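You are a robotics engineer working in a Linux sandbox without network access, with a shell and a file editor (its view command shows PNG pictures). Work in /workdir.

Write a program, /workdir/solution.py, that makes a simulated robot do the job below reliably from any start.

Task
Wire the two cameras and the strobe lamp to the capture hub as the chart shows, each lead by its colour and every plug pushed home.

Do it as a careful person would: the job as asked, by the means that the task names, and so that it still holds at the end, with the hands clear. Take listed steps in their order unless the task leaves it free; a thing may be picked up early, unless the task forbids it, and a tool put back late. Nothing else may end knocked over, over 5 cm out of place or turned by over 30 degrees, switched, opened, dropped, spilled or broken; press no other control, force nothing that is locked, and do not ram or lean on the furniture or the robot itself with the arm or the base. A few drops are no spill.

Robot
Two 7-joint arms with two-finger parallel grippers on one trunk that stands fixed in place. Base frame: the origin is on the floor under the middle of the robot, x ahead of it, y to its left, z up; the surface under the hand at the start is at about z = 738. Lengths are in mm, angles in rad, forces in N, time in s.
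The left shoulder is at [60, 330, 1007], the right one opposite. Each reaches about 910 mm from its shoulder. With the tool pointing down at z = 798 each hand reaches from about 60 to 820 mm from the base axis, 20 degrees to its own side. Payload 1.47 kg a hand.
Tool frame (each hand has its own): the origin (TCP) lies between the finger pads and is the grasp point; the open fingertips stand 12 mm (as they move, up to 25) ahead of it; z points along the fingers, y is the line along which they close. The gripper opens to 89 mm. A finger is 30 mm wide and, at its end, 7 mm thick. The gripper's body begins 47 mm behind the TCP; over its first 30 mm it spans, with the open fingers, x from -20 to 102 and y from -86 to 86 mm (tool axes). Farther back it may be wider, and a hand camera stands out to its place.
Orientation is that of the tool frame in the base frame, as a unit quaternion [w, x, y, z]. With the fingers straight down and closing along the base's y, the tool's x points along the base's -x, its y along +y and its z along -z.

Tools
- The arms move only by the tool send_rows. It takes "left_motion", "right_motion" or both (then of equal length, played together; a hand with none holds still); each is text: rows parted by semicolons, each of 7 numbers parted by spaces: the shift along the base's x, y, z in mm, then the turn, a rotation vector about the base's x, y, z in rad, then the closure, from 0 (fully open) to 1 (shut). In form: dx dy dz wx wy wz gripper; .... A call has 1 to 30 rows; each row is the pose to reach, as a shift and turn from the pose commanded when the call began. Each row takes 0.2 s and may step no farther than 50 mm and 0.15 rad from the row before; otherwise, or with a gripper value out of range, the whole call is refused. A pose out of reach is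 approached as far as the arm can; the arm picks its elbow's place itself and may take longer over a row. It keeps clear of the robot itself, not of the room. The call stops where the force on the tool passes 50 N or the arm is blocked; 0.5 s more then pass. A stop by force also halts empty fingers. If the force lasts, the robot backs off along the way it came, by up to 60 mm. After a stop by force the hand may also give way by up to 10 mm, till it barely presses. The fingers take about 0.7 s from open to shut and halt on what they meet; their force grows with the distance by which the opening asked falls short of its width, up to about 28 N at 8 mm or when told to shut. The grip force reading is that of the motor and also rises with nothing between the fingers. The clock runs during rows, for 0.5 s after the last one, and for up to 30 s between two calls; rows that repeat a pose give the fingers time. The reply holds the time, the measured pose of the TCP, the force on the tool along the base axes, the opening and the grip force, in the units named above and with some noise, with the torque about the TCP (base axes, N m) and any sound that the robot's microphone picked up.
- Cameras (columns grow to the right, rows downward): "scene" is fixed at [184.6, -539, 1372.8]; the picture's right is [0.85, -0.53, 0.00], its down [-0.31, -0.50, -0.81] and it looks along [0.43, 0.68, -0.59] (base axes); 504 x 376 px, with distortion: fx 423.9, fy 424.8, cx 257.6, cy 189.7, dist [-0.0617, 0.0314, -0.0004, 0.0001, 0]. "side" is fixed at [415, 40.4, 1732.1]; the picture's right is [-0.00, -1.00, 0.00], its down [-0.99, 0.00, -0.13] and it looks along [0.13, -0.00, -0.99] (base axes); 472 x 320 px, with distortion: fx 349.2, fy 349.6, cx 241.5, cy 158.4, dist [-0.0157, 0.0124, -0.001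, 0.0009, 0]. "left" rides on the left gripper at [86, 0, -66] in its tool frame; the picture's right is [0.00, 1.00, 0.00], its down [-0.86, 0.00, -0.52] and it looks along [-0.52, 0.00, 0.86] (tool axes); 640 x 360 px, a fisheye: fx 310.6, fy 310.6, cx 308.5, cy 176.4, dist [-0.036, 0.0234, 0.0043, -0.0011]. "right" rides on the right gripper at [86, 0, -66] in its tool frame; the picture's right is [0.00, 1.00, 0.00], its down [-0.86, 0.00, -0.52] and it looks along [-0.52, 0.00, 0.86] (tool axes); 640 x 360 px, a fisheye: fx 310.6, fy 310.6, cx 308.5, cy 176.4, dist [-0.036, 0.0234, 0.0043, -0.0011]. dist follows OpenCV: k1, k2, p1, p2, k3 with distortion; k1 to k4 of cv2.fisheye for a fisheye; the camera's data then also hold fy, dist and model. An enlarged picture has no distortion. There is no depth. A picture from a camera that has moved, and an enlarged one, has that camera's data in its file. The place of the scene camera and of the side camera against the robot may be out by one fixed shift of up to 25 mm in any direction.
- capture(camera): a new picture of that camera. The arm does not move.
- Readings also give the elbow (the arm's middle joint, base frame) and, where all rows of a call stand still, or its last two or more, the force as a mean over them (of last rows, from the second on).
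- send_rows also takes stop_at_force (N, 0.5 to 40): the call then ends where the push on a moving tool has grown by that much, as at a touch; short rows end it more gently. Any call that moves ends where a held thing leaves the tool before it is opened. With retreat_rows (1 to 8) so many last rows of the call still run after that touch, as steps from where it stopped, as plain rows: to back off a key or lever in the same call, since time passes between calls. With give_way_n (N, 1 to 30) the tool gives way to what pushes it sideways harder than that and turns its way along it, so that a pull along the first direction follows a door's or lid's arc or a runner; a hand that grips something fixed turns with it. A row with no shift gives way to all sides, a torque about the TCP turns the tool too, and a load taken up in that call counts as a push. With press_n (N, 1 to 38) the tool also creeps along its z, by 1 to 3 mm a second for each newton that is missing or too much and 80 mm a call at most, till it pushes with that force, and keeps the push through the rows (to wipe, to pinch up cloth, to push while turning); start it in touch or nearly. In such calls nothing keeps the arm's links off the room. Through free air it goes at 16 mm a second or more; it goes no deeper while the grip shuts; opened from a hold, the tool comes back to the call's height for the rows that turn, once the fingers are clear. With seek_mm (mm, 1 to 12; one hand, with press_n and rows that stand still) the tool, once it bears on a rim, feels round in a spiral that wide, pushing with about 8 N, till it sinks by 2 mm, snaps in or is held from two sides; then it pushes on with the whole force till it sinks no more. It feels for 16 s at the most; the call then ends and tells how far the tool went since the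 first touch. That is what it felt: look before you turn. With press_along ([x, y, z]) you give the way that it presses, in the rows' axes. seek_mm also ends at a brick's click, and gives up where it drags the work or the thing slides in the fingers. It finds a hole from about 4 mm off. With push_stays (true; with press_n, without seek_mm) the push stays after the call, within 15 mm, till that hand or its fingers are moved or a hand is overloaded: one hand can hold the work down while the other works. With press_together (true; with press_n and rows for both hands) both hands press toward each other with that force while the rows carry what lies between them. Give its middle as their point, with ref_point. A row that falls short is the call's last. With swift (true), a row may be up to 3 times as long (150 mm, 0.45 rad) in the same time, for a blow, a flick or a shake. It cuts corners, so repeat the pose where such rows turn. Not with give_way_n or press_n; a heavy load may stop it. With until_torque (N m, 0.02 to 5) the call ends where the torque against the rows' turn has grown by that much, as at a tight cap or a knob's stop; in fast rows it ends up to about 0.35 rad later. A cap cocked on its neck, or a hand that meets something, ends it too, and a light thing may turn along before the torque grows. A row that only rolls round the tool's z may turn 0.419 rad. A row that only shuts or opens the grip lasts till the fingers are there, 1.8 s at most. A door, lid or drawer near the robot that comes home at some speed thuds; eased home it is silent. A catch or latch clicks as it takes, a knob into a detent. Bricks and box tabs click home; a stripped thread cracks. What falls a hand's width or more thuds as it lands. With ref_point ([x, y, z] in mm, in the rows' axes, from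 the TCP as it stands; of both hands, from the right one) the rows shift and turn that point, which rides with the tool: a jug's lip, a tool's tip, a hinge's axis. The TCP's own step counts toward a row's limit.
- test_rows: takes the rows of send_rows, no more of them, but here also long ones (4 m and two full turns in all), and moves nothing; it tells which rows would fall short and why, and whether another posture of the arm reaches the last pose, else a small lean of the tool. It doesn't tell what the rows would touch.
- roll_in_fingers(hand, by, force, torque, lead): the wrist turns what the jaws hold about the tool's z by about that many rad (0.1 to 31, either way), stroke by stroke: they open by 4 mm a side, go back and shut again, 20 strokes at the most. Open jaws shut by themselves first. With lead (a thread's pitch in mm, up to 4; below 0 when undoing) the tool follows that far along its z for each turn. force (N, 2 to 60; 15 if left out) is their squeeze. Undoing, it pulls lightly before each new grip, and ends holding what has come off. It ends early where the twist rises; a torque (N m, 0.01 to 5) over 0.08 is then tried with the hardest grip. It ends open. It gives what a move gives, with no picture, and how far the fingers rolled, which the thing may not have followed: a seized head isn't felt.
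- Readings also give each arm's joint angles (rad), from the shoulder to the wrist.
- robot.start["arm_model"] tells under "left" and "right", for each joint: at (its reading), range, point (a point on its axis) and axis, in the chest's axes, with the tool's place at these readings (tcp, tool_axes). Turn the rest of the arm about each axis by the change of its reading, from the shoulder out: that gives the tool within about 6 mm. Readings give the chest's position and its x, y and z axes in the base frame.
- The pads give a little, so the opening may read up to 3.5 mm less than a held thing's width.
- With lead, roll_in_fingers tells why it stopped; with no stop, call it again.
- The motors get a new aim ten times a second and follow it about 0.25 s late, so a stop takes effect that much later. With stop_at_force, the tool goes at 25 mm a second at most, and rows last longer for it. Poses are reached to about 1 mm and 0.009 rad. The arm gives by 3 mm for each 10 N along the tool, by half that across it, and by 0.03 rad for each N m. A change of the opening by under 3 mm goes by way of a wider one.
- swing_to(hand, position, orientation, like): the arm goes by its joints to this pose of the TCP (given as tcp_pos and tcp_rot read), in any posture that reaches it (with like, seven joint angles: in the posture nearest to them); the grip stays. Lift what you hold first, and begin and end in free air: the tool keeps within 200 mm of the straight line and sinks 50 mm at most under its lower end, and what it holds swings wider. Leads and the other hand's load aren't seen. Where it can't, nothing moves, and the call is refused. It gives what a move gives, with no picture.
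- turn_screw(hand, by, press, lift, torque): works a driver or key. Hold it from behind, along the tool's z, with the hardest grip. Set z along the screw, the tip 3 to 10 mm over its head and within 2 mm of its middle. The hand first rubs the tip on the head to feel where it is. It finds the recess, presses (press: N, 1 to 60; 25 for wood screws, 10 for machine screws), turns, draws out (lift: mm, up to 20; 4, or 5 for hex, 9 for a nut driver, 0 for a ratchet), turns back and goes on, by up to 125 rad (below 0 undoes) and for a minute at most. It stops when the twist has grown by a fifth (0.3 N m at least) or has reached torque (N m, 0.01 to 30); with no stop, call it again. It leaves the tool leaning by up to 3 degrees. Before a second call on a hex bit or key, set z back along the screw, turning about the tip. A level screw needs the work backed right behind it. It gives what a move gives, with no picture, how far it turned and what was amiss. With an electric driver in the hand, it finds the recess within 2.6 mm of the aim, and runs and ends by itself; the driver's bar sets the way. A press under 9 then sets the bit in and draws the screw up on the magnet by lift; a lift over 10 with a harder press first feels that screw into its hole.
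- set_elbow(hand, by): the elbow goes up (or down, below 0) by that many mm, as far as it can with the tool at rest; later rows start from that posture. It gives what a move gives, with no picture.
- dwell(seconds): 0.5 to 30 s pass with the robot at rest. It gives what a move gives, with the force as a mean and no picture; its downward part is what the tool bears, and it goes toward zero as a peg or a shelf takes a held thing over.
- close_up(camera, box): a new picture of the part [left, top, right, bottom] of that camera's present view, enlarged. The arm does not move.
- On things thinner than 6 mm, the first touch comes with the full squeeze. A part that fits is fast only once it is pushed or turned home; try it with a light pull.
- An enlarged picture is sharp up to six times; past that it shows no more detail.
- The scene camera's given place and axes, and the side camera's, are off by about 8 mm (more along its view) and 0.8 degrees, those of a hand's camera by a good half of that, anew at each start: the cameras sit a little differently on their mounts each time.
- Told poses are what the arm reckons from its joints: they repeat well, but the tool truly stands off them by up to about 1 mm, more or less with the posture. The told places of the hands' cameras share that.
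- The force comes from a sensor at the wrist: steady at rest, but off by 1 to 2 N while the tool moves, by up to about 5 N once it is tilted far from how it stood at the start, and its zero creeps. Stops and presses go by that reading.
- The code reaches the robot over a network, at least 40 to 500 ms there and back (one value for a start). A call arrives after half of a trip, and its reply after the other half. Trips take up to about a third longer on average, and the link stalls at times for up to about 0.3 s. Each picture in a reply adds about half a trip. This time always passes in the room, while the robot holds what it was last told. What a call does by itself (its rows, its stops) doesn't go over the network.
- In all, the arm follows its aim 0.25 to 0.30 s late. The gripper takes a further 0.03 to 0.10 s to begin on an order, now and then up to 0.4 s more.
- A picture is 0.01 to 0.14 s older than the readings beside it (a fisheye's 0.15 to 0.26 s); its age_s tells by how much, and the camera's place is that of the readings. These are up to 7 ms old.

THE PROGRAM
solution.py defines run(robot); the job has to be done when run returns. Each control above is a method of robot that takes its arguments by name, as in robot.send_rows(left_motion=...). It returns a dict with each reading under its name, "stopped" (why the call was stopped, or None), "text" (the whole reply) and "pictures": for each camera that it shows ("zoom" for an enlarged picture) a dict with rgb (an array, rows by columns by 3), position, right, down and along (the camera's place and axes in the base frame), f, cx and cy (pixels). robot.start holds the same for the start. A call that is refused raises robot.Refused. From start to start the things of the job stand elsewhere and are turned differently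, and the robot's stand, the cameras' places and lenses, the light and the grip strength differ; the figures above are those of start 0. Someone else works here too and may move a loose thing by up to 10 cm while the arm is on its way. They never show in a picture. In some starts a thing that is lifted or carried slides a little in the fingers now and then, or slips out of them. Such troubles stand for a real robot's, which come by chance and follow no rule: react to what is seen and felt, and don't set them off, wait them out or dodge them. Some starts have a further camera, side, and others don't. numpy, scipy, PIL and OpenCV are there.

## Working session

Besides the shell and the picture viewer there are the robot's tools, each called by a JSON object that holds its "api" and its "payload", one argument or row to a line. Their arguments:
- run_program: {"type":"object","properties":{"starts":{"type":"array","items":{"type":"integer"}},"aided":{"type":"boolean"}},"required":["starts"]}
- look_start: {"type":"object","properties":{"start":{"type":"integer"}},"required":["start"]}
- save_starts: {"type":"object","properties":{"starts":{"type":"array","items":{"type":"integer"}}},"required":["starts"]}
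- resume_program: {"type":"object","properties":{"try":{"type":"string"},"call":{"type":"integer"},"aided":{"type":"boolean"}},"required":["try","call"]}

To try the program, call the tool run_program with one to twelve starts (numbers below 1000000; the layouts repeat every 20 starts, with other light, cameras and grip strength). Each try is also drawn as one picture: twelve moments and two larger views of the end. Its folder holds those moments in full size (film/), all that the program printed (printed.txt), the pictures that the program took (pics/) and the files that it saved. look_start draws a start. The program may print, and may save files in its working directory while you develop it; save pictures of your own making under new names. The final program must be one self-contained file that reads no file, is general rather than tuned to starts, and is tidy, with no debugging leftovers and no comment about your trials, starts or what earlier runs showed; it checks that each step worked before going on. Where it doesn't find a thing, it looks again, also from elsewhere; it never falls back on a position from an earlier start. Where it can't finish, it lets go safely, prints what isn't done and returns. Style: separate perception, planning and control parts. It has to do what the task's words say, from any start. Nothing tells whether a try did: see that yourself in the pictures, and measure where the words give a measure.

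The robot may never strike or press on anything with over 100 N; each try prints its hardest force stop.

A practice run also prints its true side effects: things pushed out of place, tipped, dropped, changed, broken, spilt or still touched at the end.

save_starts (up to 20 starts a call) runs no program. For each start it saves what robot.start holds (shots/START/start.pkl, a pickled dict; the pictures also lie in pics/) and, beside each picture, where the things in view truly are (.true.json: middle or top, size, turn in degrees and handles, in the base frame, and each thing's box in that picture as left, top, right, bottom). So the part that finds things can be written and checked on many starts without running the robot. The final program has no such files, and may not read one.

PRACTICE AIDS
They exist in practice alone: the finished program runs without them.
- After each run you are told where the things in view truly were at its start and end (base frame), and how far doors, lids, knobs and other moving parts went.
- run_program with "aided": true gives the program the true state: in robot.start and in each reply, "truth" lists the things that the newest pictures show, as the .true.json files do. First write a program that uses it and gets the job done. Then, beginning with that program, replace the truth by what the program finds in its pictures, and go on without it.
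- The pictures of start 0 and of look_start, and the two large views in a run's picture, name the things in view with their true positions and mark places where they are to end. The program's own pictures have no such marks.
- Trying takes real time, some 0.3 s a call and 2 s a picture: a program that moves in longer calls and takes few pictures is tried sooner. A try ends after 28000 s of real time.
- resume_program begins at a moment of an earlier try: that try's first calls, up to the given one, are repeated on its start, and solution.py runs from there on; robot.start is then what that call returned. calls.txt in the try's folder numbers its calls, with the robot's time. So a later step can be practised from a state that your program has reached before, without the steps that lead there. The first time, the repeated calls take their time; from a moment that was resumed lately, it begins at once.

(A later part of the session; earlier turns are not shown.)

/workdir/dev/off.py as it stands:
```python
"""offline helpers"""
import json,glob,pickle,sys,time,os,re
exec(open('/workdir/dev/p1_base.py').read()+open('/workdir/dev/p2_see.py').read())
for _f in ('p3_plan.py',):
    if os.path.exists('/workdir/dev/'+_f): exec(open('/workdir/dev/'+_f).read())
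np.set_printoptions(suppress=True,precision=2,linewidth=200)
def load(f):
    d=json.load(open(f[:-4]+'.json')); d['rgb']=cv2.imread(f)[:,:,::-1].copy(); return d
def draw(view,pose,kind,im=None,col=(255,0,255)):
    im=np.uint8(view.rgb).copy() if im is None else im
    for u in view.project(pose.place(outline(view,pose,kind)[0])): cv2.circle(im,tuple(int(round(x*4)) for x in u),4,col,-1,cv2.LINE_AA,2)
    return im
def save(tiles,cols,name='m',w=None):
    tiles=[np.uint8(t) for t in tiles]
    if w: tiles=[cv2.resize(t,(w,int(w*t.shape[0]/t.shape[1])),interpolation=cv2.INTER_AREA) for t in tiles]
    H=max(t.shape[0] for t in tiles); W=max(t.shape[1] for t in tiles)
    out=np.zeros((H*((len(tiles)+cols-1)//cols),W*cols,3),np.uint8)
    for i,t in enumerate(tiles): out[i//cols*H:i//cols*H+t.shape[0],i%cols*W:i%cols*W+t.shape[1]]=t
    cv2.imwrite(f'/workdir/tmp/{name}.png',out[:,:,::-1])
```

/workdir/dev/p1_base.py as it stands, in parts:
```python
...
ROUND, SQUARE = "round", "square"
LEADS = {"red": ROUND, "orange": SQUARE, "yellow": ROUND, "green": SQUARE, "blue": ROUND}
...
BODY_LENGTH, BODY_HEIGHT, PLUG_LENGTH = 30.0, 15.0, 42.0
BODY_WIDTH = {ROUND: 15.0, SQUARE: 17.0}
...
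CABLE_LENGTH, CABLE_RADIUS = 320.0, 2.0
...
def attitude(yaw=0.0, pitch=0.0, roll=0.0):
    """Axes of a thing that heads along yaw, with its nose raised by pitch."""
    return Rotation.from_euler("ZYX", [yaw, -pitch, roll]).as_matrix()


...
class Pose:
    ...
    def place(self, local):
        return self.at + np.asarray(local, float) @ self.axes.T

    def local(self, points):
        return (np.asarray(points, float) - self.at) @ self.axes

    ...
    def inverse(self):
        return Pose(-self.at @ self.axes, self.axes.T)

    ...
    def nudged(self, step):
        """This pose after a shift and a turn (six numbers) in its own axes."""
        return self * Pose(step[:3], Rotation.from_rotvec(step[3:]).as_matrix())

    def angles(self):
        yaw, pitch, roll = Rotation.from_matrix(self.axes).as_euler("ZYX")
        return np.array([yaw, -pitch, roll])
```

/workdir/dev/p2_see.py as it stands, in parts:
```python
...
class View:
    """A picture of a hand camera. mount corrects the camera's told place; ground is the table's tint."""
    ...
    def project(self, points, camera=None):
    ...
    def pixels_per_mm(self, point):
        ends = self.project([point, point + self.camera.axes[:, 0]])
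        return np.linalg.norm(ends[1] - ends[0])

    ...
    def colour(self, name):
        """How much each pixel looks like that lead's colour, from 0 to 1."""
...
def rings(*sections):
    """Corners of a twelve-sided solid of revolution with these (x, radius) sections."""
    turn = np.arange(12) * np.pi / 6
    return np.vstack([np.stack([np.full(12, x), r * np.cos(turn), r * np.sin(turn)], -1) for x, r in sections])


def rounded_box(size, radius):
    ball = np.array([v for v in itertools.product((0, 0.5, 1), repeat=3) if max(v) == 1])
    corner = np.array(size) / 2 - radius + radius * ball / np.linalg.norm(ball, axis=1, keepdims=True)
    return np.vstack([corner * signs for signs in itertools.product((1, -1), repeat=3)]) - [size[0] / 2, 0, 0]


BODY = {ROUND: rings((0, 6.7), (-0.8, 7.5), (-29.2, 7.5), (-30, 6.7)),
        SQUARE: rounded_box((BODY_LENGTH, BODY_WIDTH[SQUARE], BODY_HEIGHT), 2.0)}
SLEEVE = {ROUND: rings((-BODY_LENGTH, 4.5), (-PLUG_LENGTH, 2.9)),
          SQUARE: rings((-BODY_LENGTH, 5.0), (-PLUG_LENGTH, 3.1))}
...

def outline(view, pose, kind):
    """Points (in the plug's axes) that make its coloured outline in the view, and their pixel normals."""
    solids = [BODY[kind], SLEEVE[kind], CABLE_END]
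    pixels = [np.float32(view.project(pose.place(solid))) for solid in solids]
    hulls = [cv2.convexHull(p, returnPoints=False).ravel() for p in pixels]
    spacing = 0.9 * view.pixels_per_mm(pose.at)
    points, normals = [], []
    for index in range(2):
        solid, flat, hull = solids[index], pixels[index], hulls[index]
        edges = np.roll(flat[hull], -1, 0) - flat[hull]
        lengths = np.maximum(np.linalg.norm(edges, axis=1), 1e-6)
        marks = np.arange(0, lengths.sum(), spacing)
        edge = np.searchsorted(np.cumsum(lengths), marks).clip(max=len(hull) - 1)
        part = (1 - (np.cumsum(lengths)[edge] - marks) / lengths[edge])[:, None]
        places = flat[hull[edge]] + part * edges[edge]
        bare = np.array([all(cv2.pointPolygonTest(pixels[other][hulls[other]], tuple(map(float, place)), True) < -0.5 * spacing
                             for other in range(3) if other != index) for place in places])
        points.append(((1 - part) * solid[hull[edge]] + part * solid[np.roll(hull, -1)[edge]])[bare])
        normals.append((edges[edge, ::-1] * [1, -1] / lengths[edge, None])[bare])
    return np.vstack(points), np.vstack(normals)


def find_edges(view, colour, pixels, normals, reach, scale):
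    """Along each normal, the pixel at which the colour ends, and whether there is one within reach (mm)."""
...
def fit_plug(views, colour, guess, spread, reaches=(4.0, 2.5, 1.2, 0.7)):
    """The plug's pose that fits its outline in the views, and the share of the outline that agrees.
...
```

View /workdir/tmp/m.png

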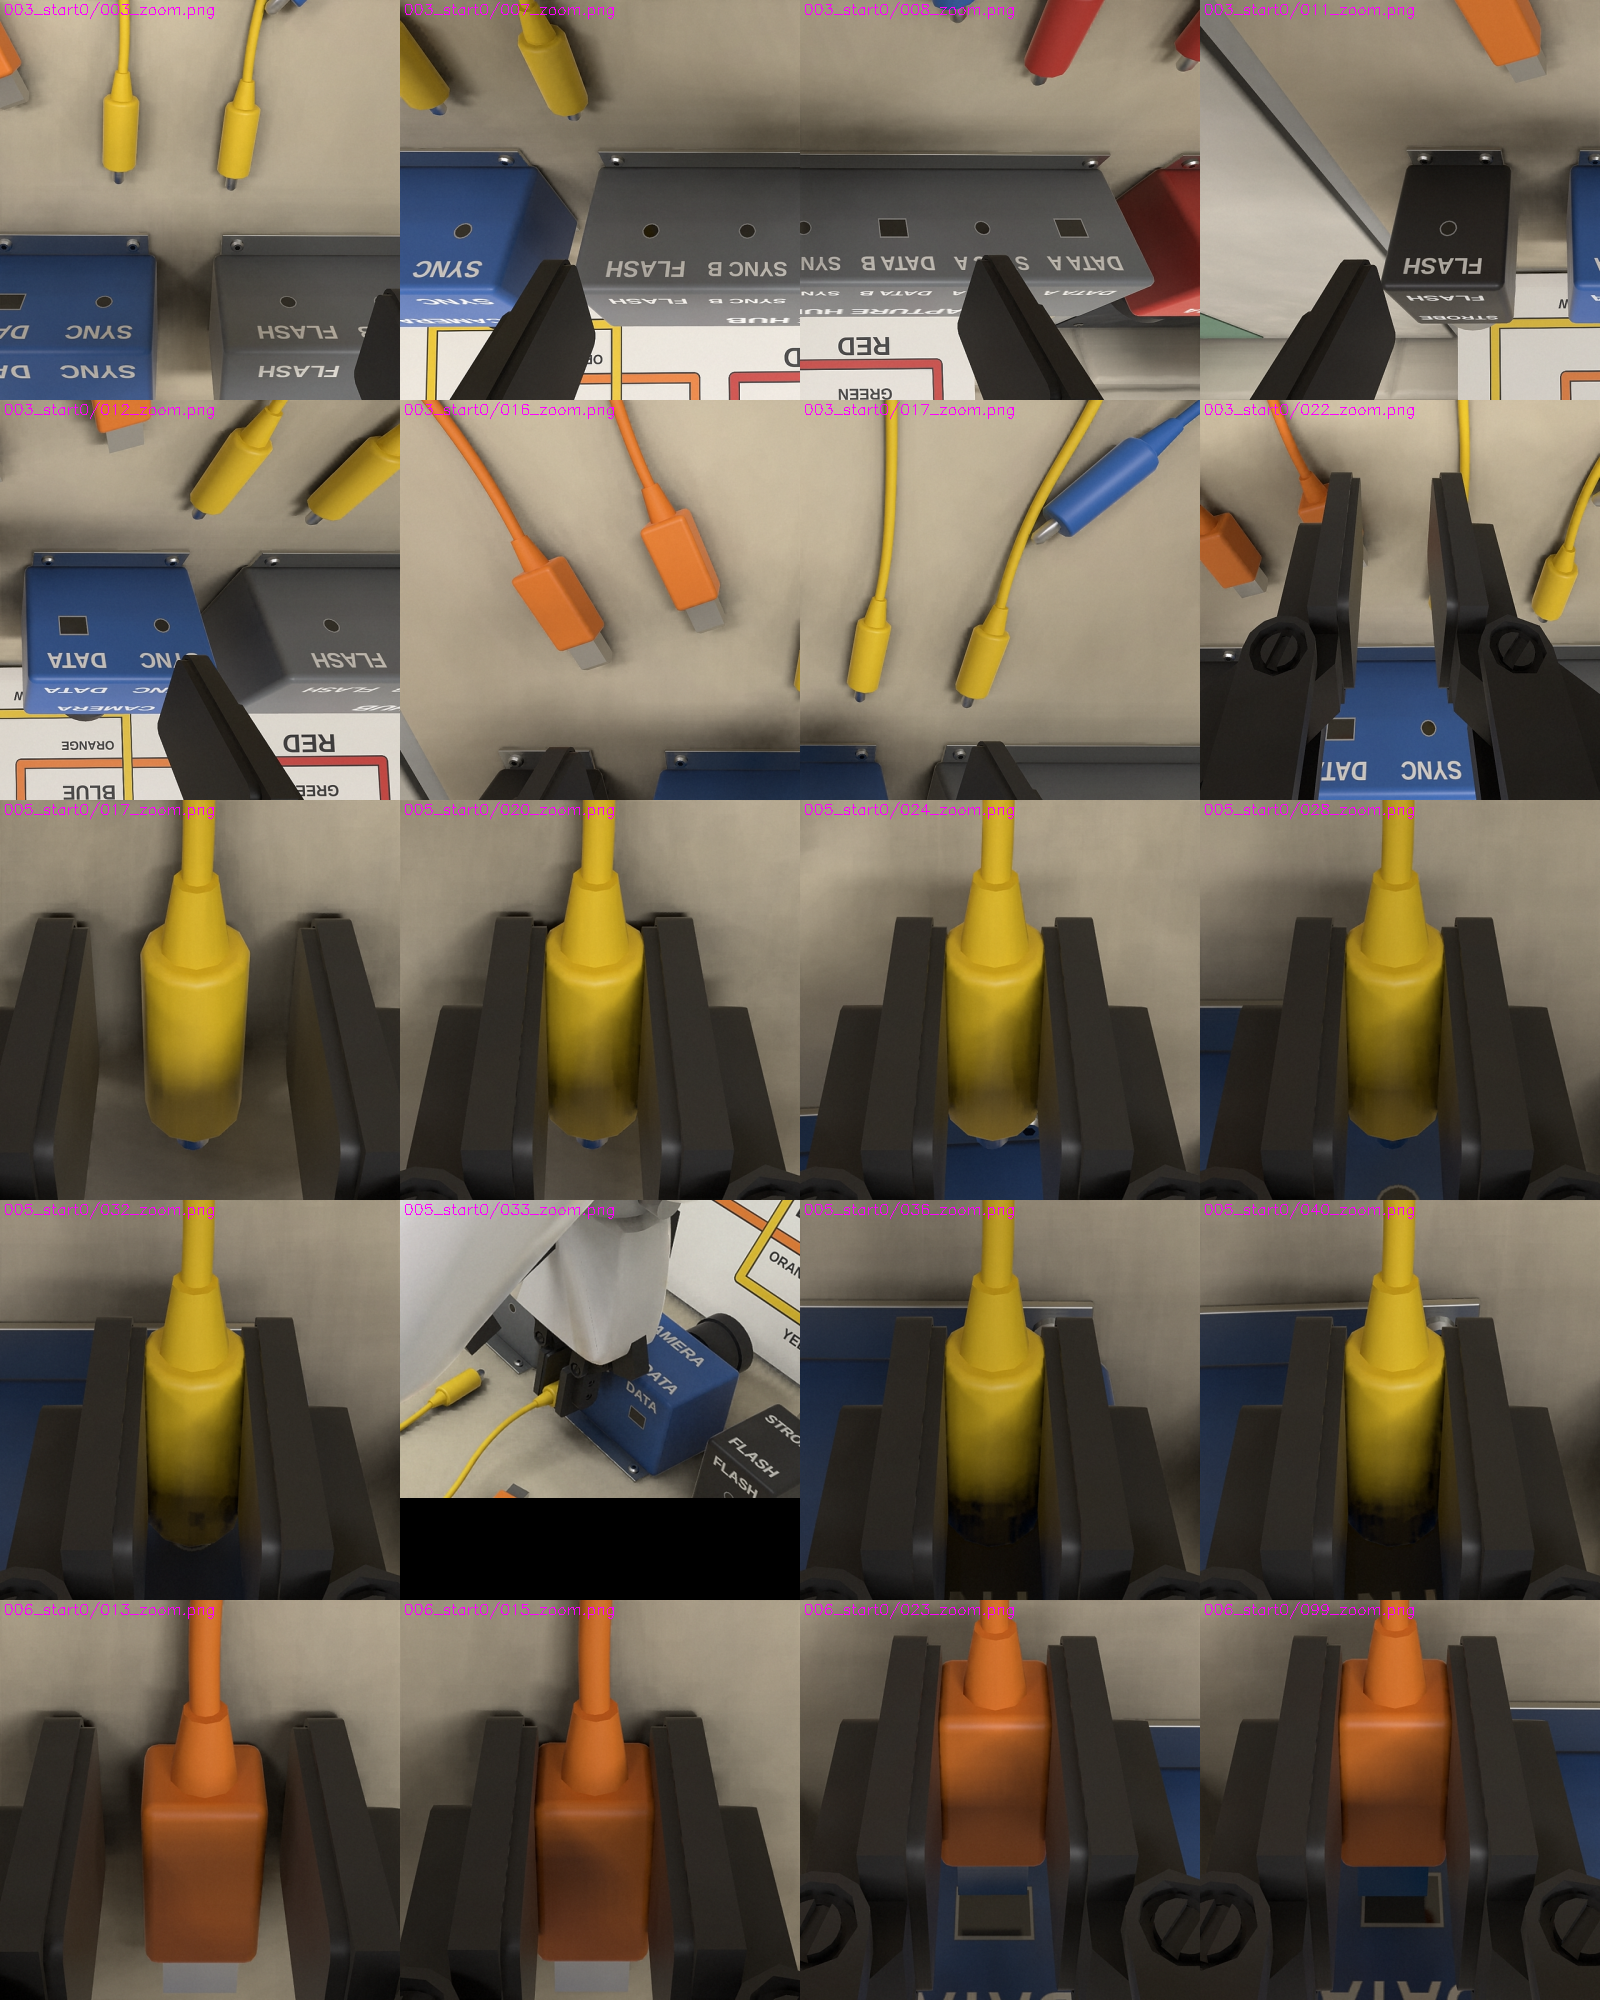

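```bash
cd /workdir/dev; cat > t2.py <<'E'
from off import *
M=np.r_[-1.6,-0.1,-0.3,np.radians([-0.1,0.82,-0.23])]
def tp(c,yaw,kind):
    h=np.radians(yaw); 
    A=attitude(h); return Pose(np.array(c,float)+A[:,0]*(16 if kind==ROUND else 14)+[0,0,0.2],A)
tiles=[]
SP=np.array([5,5,0.3,0.02,0.02,0.2])
for f,col,c,yaw in [('003_start0/pics/003','yellow',[597,-84,747],-5),('003_start0/pics/003','yellow',[600,-32,747],-4),
   ('003_start0/pics/016','orange',[559,-137,747],20),('003_start0/pics/016','orange',[576,-186,747],20),('003_start0/pics/017','blue',[528,-8,747],-43),
   ('005_start0/pics/017','yellow',[597,-84,747],-5),('005_start0/pics/020','yellow',[597,-84,747],-5),('006_start0/pics/013','orange',[559,-137,747],20),('006_start0/pics/015','orange',[559,-137,747],20)]:
    v=View(load(f'/workdir/runs/{f}_zoom.png'),M)
    g=tp(c,yaw,LEADS[col]); t=time.time()
    p,sh=fit_plug([v],col,g.nudged(np.array([1.5,-1.5,0,0,0,0.05])),SP)
    print(f,col,g.local(p.at),np.degrees(p.angles()),round(sh,2),round(time.time()-t,2))
    im=draw(v,p,LEADS[col]); u=v.project(p.place([-18,0,0])); r=int(v.pixels_per_mm(p.at)*30)
    x0,y0=max(int(u[0])-r,0),max(int(u[1])-r,0)
    tiles.append(cv2.resize(im[y0:y0+2*r,x0:x0+2*r],(560,560),interpolation=cv2.INTER_CUBIC))
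save(tiles,3)
E
python3 t2.py
```

```text
003_start0/pics/003 yellow [-0.19 -1.06  0.86] [-4.83  1.72 -0.14] 0.9 0.18
003_start0/pics/003 yellow [ 0.09 -1.47  0.8 ] [-4.18  1.75  0.35] 0.82 0.14
003_start0/pics/016 orange [-0.37 -0.21  0.55] [19.76 -0.37 -1.1 ] 0.89 0.12
003_start0/pics/016 orange [ 0.57 -0.44 -0.07] [19.93  0.11 -0.36] 0.88 0.12
003_start0/pics/017 blue [-0.93  0.07 -1.1 ] [-41.76  -1.74  -0.46] 0.9 0.13
005_start0/pics/017 yellow [-1.15 -0.89  0.97] [-4.99  3.43 -0.31] 0.98 0.12
005_start0/pics/020 yellow [-1.63 -1.02  1.01] [-4.84  2.2   0.62] 0.53 0.14
006_start0/pics/013 orange [-0.08 -0.47 -0.15] [19.95  0.62 -0.25] 0.87 0.12
006_start0/pics/015 orange [-2.   -1.29  1.34] [20.19  2.85 -0.22] 0.59 0.13
```

View /workdir/tmp/m.png

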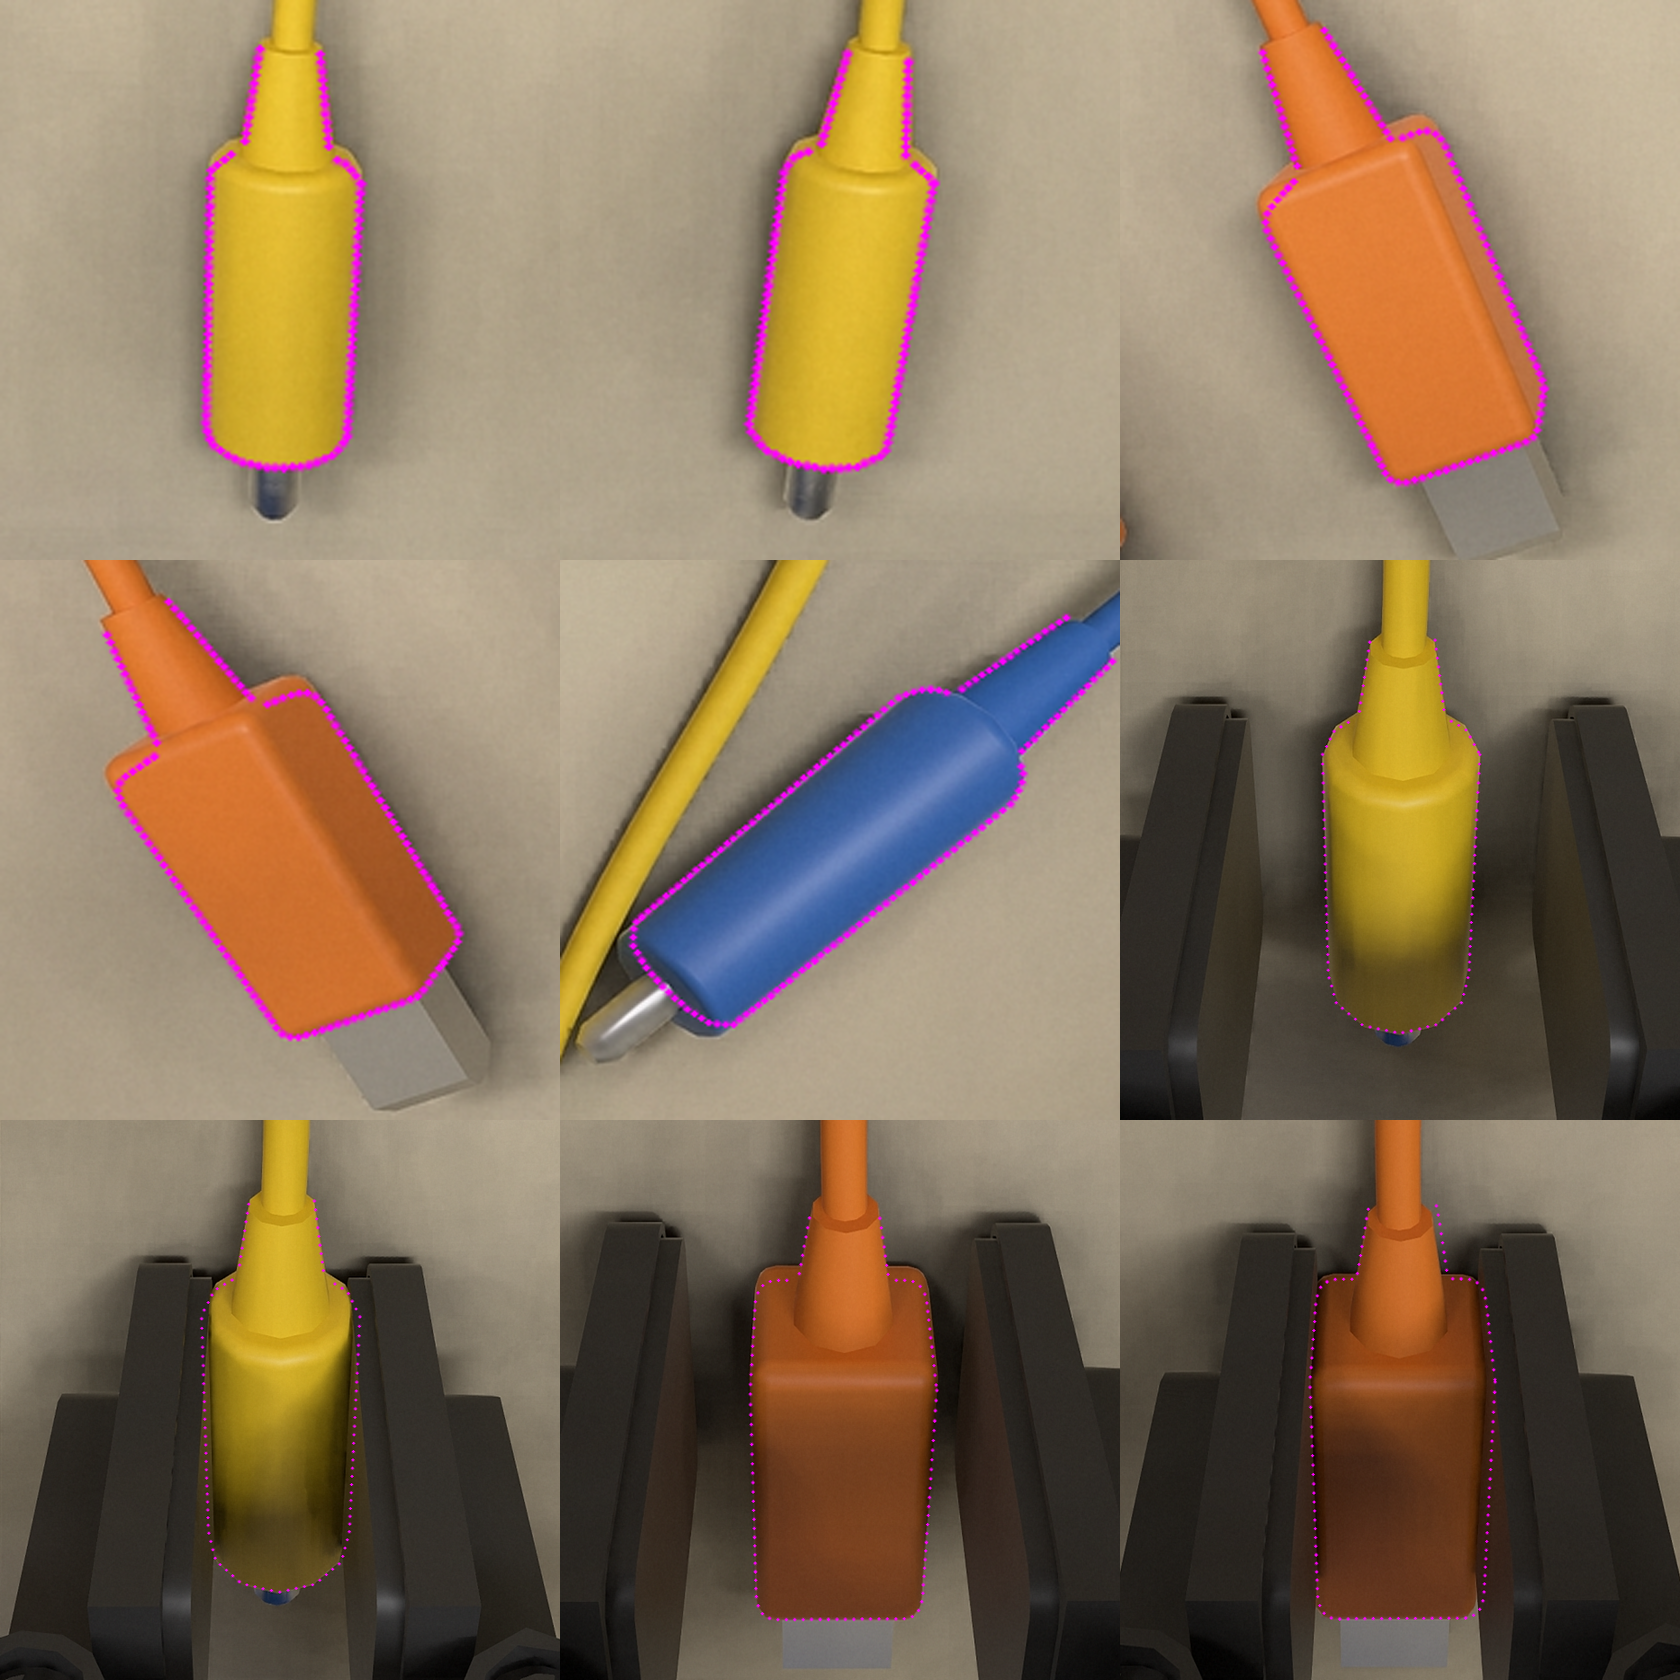

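```bash
cd /workdir/dev; cat > t3.py <<'E'
from off import *
M=np.r_[-1.6,-0.1,-0.3,np.radians([-0.1,0.82,-0.23])]
def tp(c,yaw,kind):
    h=np.radians(yaw); 
    A=attitude(h); return Pose(np.array(c,float)+A[:,0]*(16 if kind==ROUND else 14)+[0,0,0.2],A)
SP=np.array([5,5,0.01,0.0001,0.0001,0.2])
cases={ROUND:[('003_start0/pics/003','yellow',[597,-84,747],-5),('003_start0/pics/003','yellow',[600,-32,747],-4),('003_start0/pics/017','yellow',[597,-84,747],-5),('003_start0/pics/017','yellow',[600,-32,747],-4),('003_start0/pics/017','blue',[528,-8,747],-43),('005_start0/pics/017','yellow',[597,-84,747],-5),('003_start0/pics/012','yellow',[597,-84,747],-5)],
SQUARE:[('003_start0/pics/016','orange',[559,-137,747],20),('003_start0/pics/016','orange',[576,-186,747],20),('006_start0/pics/013','orange',[559,-137,747],20)]}
import off
def mesh(kind,d):
    L,W,H,c,r0,r1,S=d
    if kind==ROUND: b=rings((0,W/2-c),(-c,W/2),(-L+c,W/2),(-L,W/2-c))
    else: b=rounded_box((L,W,H),c)
    return b,rings((-L,r0),(-L-S,r1))
for kind,cs in cases.items():
    d=np.array([31,15 if kind==ROUND else 17,15,0.8 if kind==ROUND else 1.5,4.5,2.9,12.])
    views=[View(load(f'/workdir/runs/{c[0]}_zoom.png'),M) for c in cs]
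    poses=[tp(c[2],c[3],kind) for c in cs]
    for it in range(4):
        off.BODY[kind],off.SLEEVE[kind]=mesh(kind,d)
        off.CABLE_END=rings((-d[0]-d[6],2.0),(-d[0]-d[6]-8,2.4))
        E=[]
        for i,(v,c) in enumerate(zip(views,cs)):
            poses[i],sh=fit_plug([v],c[1],poses[i],SP)
            pts,nr=outline(v,poses[i],kind); sc=v.pixels_per_mm(poses[i].at)
            e,fd=find_edges(v,c[1],v.project(poses[i].place(pts)),nr,1.5,sc); E.append((e[fd],sc))
        def res(x):
            b,s=mesh(kind,x[:7]); out=[]
            for i,v in enumerate(views):
                p=poses[i].nudged(np.r_[x[7+3*i:9+3*i],0,0,0,x[9+3*i]])
                ds=[]
                for so in (b,s):
                    P=v.project(p.place(so)); h=P[cv2.convexHull(np.float32(P),returnPoints=False).ravel()]
                    ed=np.roll(h,-1,0)-h; n=ed[:,::-1]*[1,-1]/np.maximum(np.linalg.norm(ed,axis=1,keepdims=True),1e-9)
                    ds.append(((E[i][0][:,None]-h)*n).sum(-1).max(1))
                out.append(np.minimum(*ds)/E[i][1])
            return np.r_[np.concatenate(out),(x[6]-12)*0.3,(x[2]-15)*0.05]
        r=least_squares(res,np.r_[d,np.zeros(3*len(cs))],loss='cauchy',f_scale=0.2,diff_step=None)
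        d=r.x[:7]; print(kind,d,np.median(np.abs(r.fun)),np.mean(np.abs(r.fun)<0.25))
    tiles=[]
    for v,c,p in zip(views,cs,poses):
        print(c,tp(c[2],c[3],kind).local(p.at))
        im=draw(v,p,kind); u=v.project(p.place([-18,0,0])); r=int(v.pixels_per_mm(p.at)*30)
        x0,y0=max(int(u[0])-r,0),max(int(u[1])-r,0)
        tiles.append(cv2.resize(im[y0:y0+2*r,x0:x0+2*r],(480,480),interpolation=cv2.INTER_CUBIC))
    if kind==ROUND: T=tiles[:1]+tiles[3:]
    else: T+=tiles
save(T,4)
E
python3 t3.py
```

```text
round [31.56 14.95 15.    0.65  4.84  2.96 11.32] 0.03775187831258771 0.9779582366589327
round [31.59 14.95 15.    0.68  4.83  2.97 11.29] 0.03608269197356938 0.981242672919109
round [31.59 14.94 15.    0.68  4.84  2.94 11.38] 0.03666241130217275 0.9812206572769953
round [31.6  14.95 15.    0.68  4.83  2.96 11.3 ] 0.036225180569537246 0.981242672919109
('003_start0/pics/003', 'yellow', [597, -84, 747], -5) [ 0.12 -1.15  0.  ]
('003_start0/pics/003', 'yellow', [600, -32, 747], -4) [ 0.31 -1.32  0.  ]
('003_start0/pics/017', 'yellow', [597, -84, 747], -5) [ 0.13 -1.24  0.  ]
('003_start0/pics/017', 'yellow', [600, -32, 747], -4) [ 0.38 -1.53  0.  ]
('003_start0/pics/017', 'blue', [528, -8, 747], -43) [ 0.98 -0.57 -0.01]
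('005_start0/pics/017', 'yellow', [597, -84, 747], -5) [-0.19 -0.87 -0.  ]
('003_start0/pics/012', 'yellow', [597, -84, 747], -5) [ 0.17 -1.59  0.  ]
square [31.83 16.91 14.98  1.98  4.82  2.97 11.03] 0.027463367942777123 0.9975369458128078
square [31.84 16.9  15.01  2.    4.82  2.98 10.99] 0.028706203632696423 0.9974811083123426
square [31.84 16.9  15.01  2.    4.82  2.97 11.02] 0.029600302645951752 0.9974811083123426
square [31.84 16.9  15.    1.99  4.82  2.98 10.98] 0.0286949279346771 0.9974811083123426
('003_start0/pics/016', 'orange', [559, -137, 747], 20) [-0.13 -0.36  0.  ]
('003_start0/pics/016', 'orange', [576, -186, 747], 20) [ 0.56 -0.4  -0.  ]
('006_start0/pics/013', 'orange', [559, -137, 747], 20) [-0.28 -0.45 -0.01]
```

View /workdir/tmp/m.png

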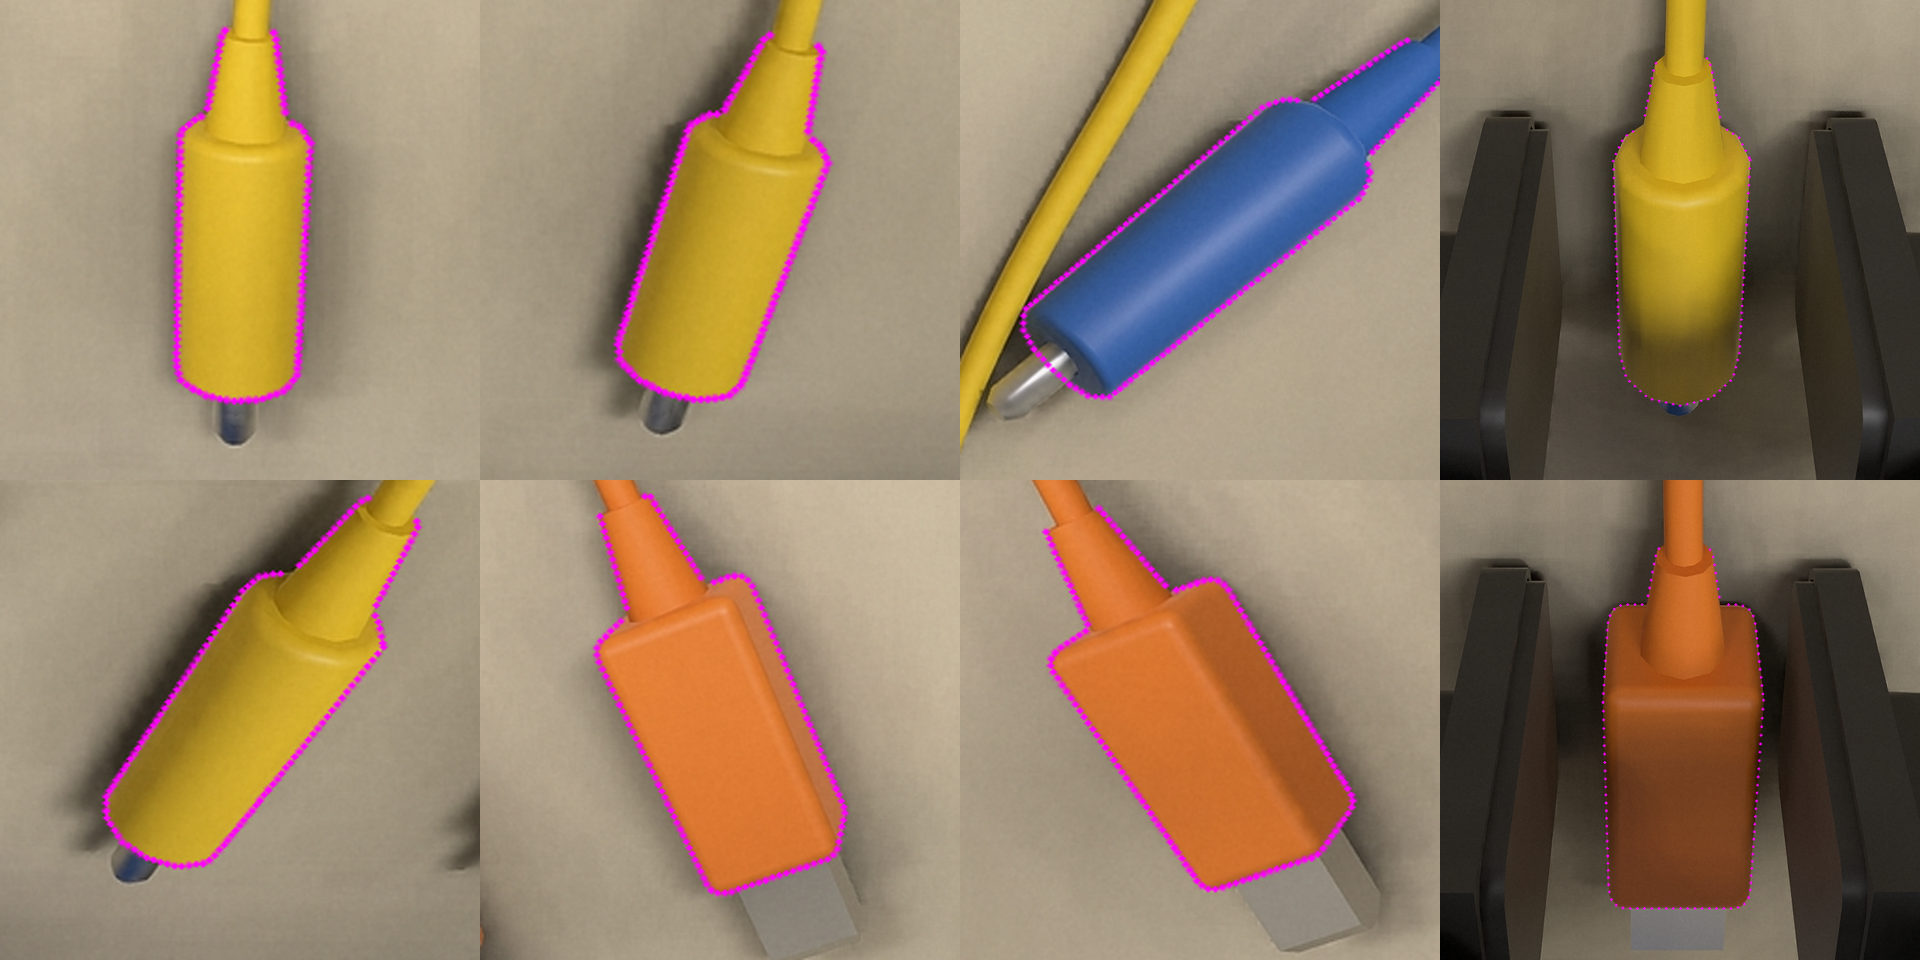

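```bash
cd /workdir/dev; sed -i 's/^BODY_LENGTH, BODY_HEIGHT, PLUG_LENGTH = .*/BODY_LENGTH, BODY_HEIGHT, PLUG_LENGTH = 31.8, 15.0, 42.9/' p1_base.py
python3 - <<'E'
import re
s=open('p2_see.py').read()
a=s.index('BODY = {ROUND'); b=s.index('def outline')
s=s[:a]+'''BODY = {ROUND: rings((0, 6.7), (-0.8, 7.5), (0.8 - BODY_LENGTH, 7.5), (-BODY_LENGTH, 6.7)),
        SQUARE: rounded_box((BODY_LENGTH, BODY_WIDTH[SQUARE], BODY_HEIGHT), 2.0)}
SLEEVE = rings((-BODY_LENGTH, 4.82), (-PLUG_LENGTH, 2.97))
CABLE_END = rings((-PLUG_LENGTH, CABLE_RADIUS), (-PLUG_LENGTH - 8, CABLE_RADIUS + 0.4))


'''+s[b:]
s=s.replace('SLEEVE[kind]','SLEEVE')
open('p2_see.py','w').write(s)
E
cat > t4.py <<'E'
from off import *
T=[]
for f,col in [('005_start0/pics/020','yellow'),('005_start0/pics/028','yellow'),('006_start0/pics/015','orange'),('006_start0/pics/023','orange')]:
    v=View(load(f'/workdir/runs/{f}_zoom.png'))
    c=v.rgb[40:600,180:460]; T.append(np.clip((c/255)**0.6*255,0,255)); T.append(np.repeat(v.colour(col)[40:600,180:460,None]*255,3,2))
    g=np.log(cv2.GaussianBlur(v.rgb,(0,0),1.0)+15); m=np.sqrt((cv2.Sobel(g,-1,1,0)**2+cv2.Sobel(g,-1,0,1)**2).sum(-1))/8
    T.append(np.repeat(np.clip(m[40:600,180:460,None]*1500,0,255),3,2))
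save(T,6)
E
python3 t4.py
```

```text
(no output)
```

View /workdir/tmp/m.png

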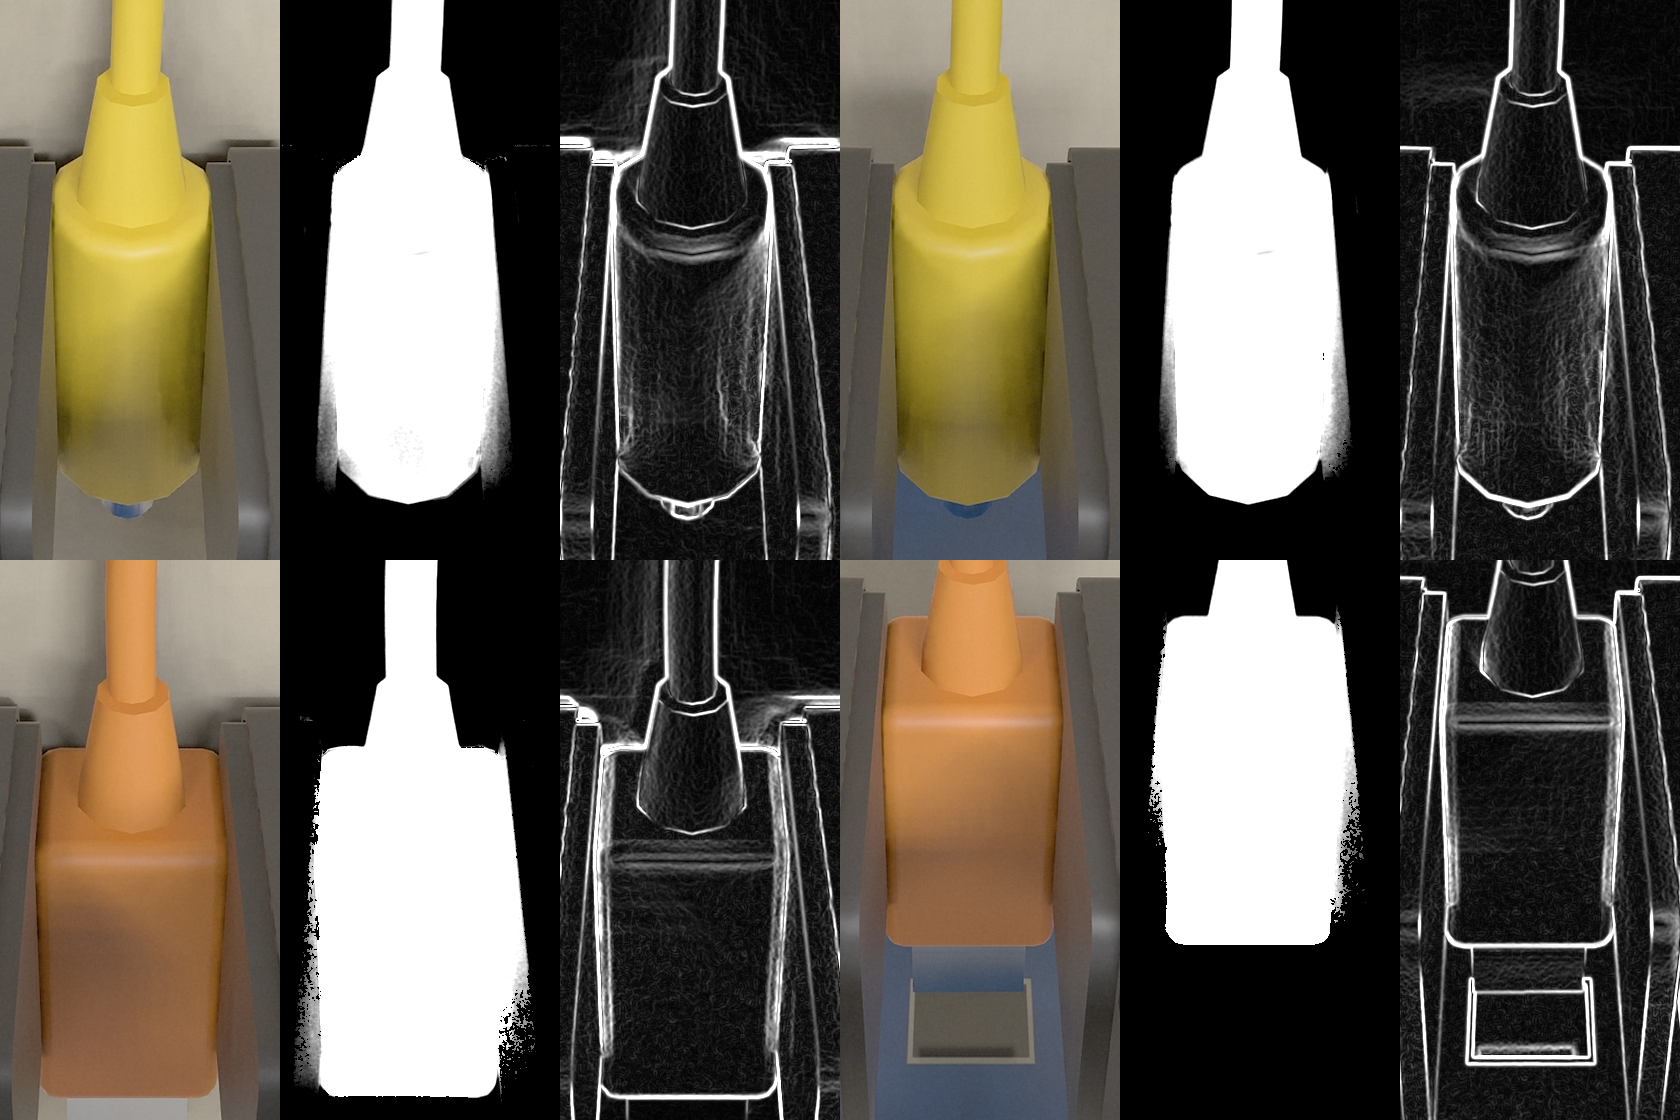

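```bash
cd /workdir/dev; cat > t5.py <<'E'
from off import *
import off
M=np.r_[-1.6,-0.1,-0.3,np.radians([-0.1,0.82,-0.23])]
DOWN=np.diag([-1.,1,-1])
# camera in tool
cam=Pose(np.array([86.,0,-66]),np.array([[0,1,0],[-0.857,0,-0.515],[-0.515,0,0.857]]).T)
o0=off.outline
def o1(view,pose,kind):
    p,n=o0(view,pose,kind); k=np.abs(p[:,1])<BODY_WIDTH[kind]/2-1.2
    return p[k],n[k]
off.outline=o1
T=[]
for f,col,fx in [('005_start0/pics/020','yellow',0),('005_start0/pics/024','yellow',0),('005_start0/pics/028','yellow',0),('005_start0/pics/032','yellow',0),('006_start0/pics/015','orange',0),('006_start0/pics/023','orange',0),('006_start0/pics/099','orange',0)]:
    d=load(f'/workdir/runs/{f}_zoom.png'); v=View(d,M)
    # told camera of full view: same position; tool is down with yaw from right axis
    yaw=np.arctan2(-v.told.axes[0,0],v.told.axes[1,0]); A=attitude(yaw)
    hand=Pose(v.told.at-A@[-86,0,66],A)
    for st in ([0,0,0,0,0,0],[2,0,-3,0,0.1,0],[-3,0,2,0,-0.15,0]):
        g=(hand*Pose(np.array([21.,0,-18.5]),np.eye(3))).nudged(np.array(st,float))
        p,sh=fit_plug([v],col,g,np.array([5,1,5,0.01,0.2,0.02]))
        q=hand.inverse()*p
        print(f,col,hand.at,q.at,q.place([10,0,0]),np.degrees(q.angles()),round(sh,2),'z',round(p.at[2],2))
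    T.append(draw(v,p,LEADS[col])[:,120:520])
save(T,4)
E
python3 t5.py
```

```text
005_start0/pics/020 yellow [595.57 -84.39 765.9 ] [ 18.79  -0.57 -19.85] [ 28.77  -0.56 -19.35] [0.03 2.92 0.11] 1.0 z 746.05
005_start0/pics/020 yellow [595.57 -84.39 765.9 ] [ 18.06  -0.57 -19.46] [ 28.06  -0.55 -19.21] [0.07 1.46 0.09] 1.0 z 746.44
005_start0/pics/020 yellow [595.57 -84.39 765.9 ] [ 18.04  -0.57 -19.45] [ 28.04  -0.55 -19.2 ] [0.07 1.44 0.08] 1.0 z 746.45
005_start0/pics/024 yellow [595.47 -84.7  796.  ] [ 18.33  -0.6  -19.63] [ 28.32  -0.61 -19.31] [-0.02  1.81 -0.01] 1.0 z 776.37
005_start0/pics/024 yellow [595.47 -84.7  796.  ] [ 18.38  -0.61 -19.66] [ 28.38  -0.61 -19.33] [-0.02  1.88  0.02] 1.0 z 776.34
005_start0/pics/024 yellow [595.47 -84.7  796.  ] [ 18.63  -0.6  -19.78] [ 28.62  -0.6  -19.35] [-0.02  2.45 -0.04] 1.0 z 776.22
005_start0/pics/028 yellow [624.7  -94.04 795.9 ] [ 18.44  -0.3  -19.26] [ 28.43  -0.3  -18.94] [0.01 1.81 0.05] 1.0 z 776.64
005_start0/pics/028 yellow [624.7  -94.04 795.9 ] [ 19.25  -0.29 -19.69] [ 29.23  -0.29 -19.08] [-0.    3.46  0.03] 1.0 z 776.21
005_start0/pics/028 yellow [624.7  -94.04 795.9 ] [ 18.48  -0.3  -19.28] [ 28.48  -0.29 -18.96] [0.02 1.88 0.03] 1.0 z 776.62
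005_start0/pics/032 yellow [645.4 -93.  795. ] [ 19.02  -0.35 -18.35] [ 29.    -0.38 -17.75] [-0.17  3.42  0.12] 0.9 z 776.65
005_start0/pics/032 yellow [645.4 -93.  795. ] [ 19.03  -0.37 -18.36] [ 29.02  -0.41 -17.76] [-0.2   3.41  0.07] 0.92 z 776.64
005_start0/pics/032 yellow [645.4 -93.  795. ] [ 19.27  -0.34 -18.47] [ 29.24  -0.38 -17.75] [-0.19  4.1   0.12] 0.92 z 776.53
006_start0/pics/015 orange [ 552.54 -140.95  765.6 ] [ 21.29  -0.32 -18.65] [ 31.29  -0.34 -18.58] [-0.15  0.39  0.01] 1.0 z 746.95
006_start0/pics/015 orange [ 552.54 -140.95  765.6 ] [ 21.73  -0.26 -18.9 ] [ 31.72  -0.28 -18.71] [-0.09  1.07 -0.01] 1.0 z 746.7
006_start0/pics/015 orange [ 552.54 -140.95  765.6 ] [ 21.36  -0.29 -18.68] [ 31.36  -0.31 -18.6 ] [-0.12  0.48  0.  ] 1.0 z 746.92
006_start0/pics/023 orange [ 625.   -137.57  796.8 ] [ 21.63  -0.44 -19.33] [ 31.63  -0.44 -19.1 ] [ 0.02  1.27 -0.05] 1.0 z 777.47
006_start0/pics/023 orange [ 625.   -137.57  796.8 ] [ 21.99  -0.45 -19.53] [ 31.99  -0.45 -19.2 ] [ 0.01  1.87 -0.05] 1.0 z 777.27
006_start0/pics/023 orange [ 625.   -137.57  796.8 ] [ 21.82  -0.45 -19.43] [ 31.81  -0.44 -19.16] [ 0.01  1.55 -0.04] 1.0 z 777.37
006_start0/pics/099 orange [ 631.2  -138.33  794.1 ] [ 22.17  -0.72 -18.36] [ 32.15  -0.71 -17.86] [ 0.07  2.89 -0.18] 1.0 z 775.74
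006_start0/pics/099 orange [ 631.2  -138.33  794.1 ] [ 22.    -0.72 -18.27] [ 31.99  -0.7  -17.82] [ 0.09  2.59 -0.17] 1.0 z 775.83
006_start0/pics/099 orange [ 631.2  -138.33  794.1 ] [ 22.19  -0.72 -18.37] [ 32.18  -0.7  -17.86] [ 0.08  2.94 -0.18] 1.0 z 775.73
```

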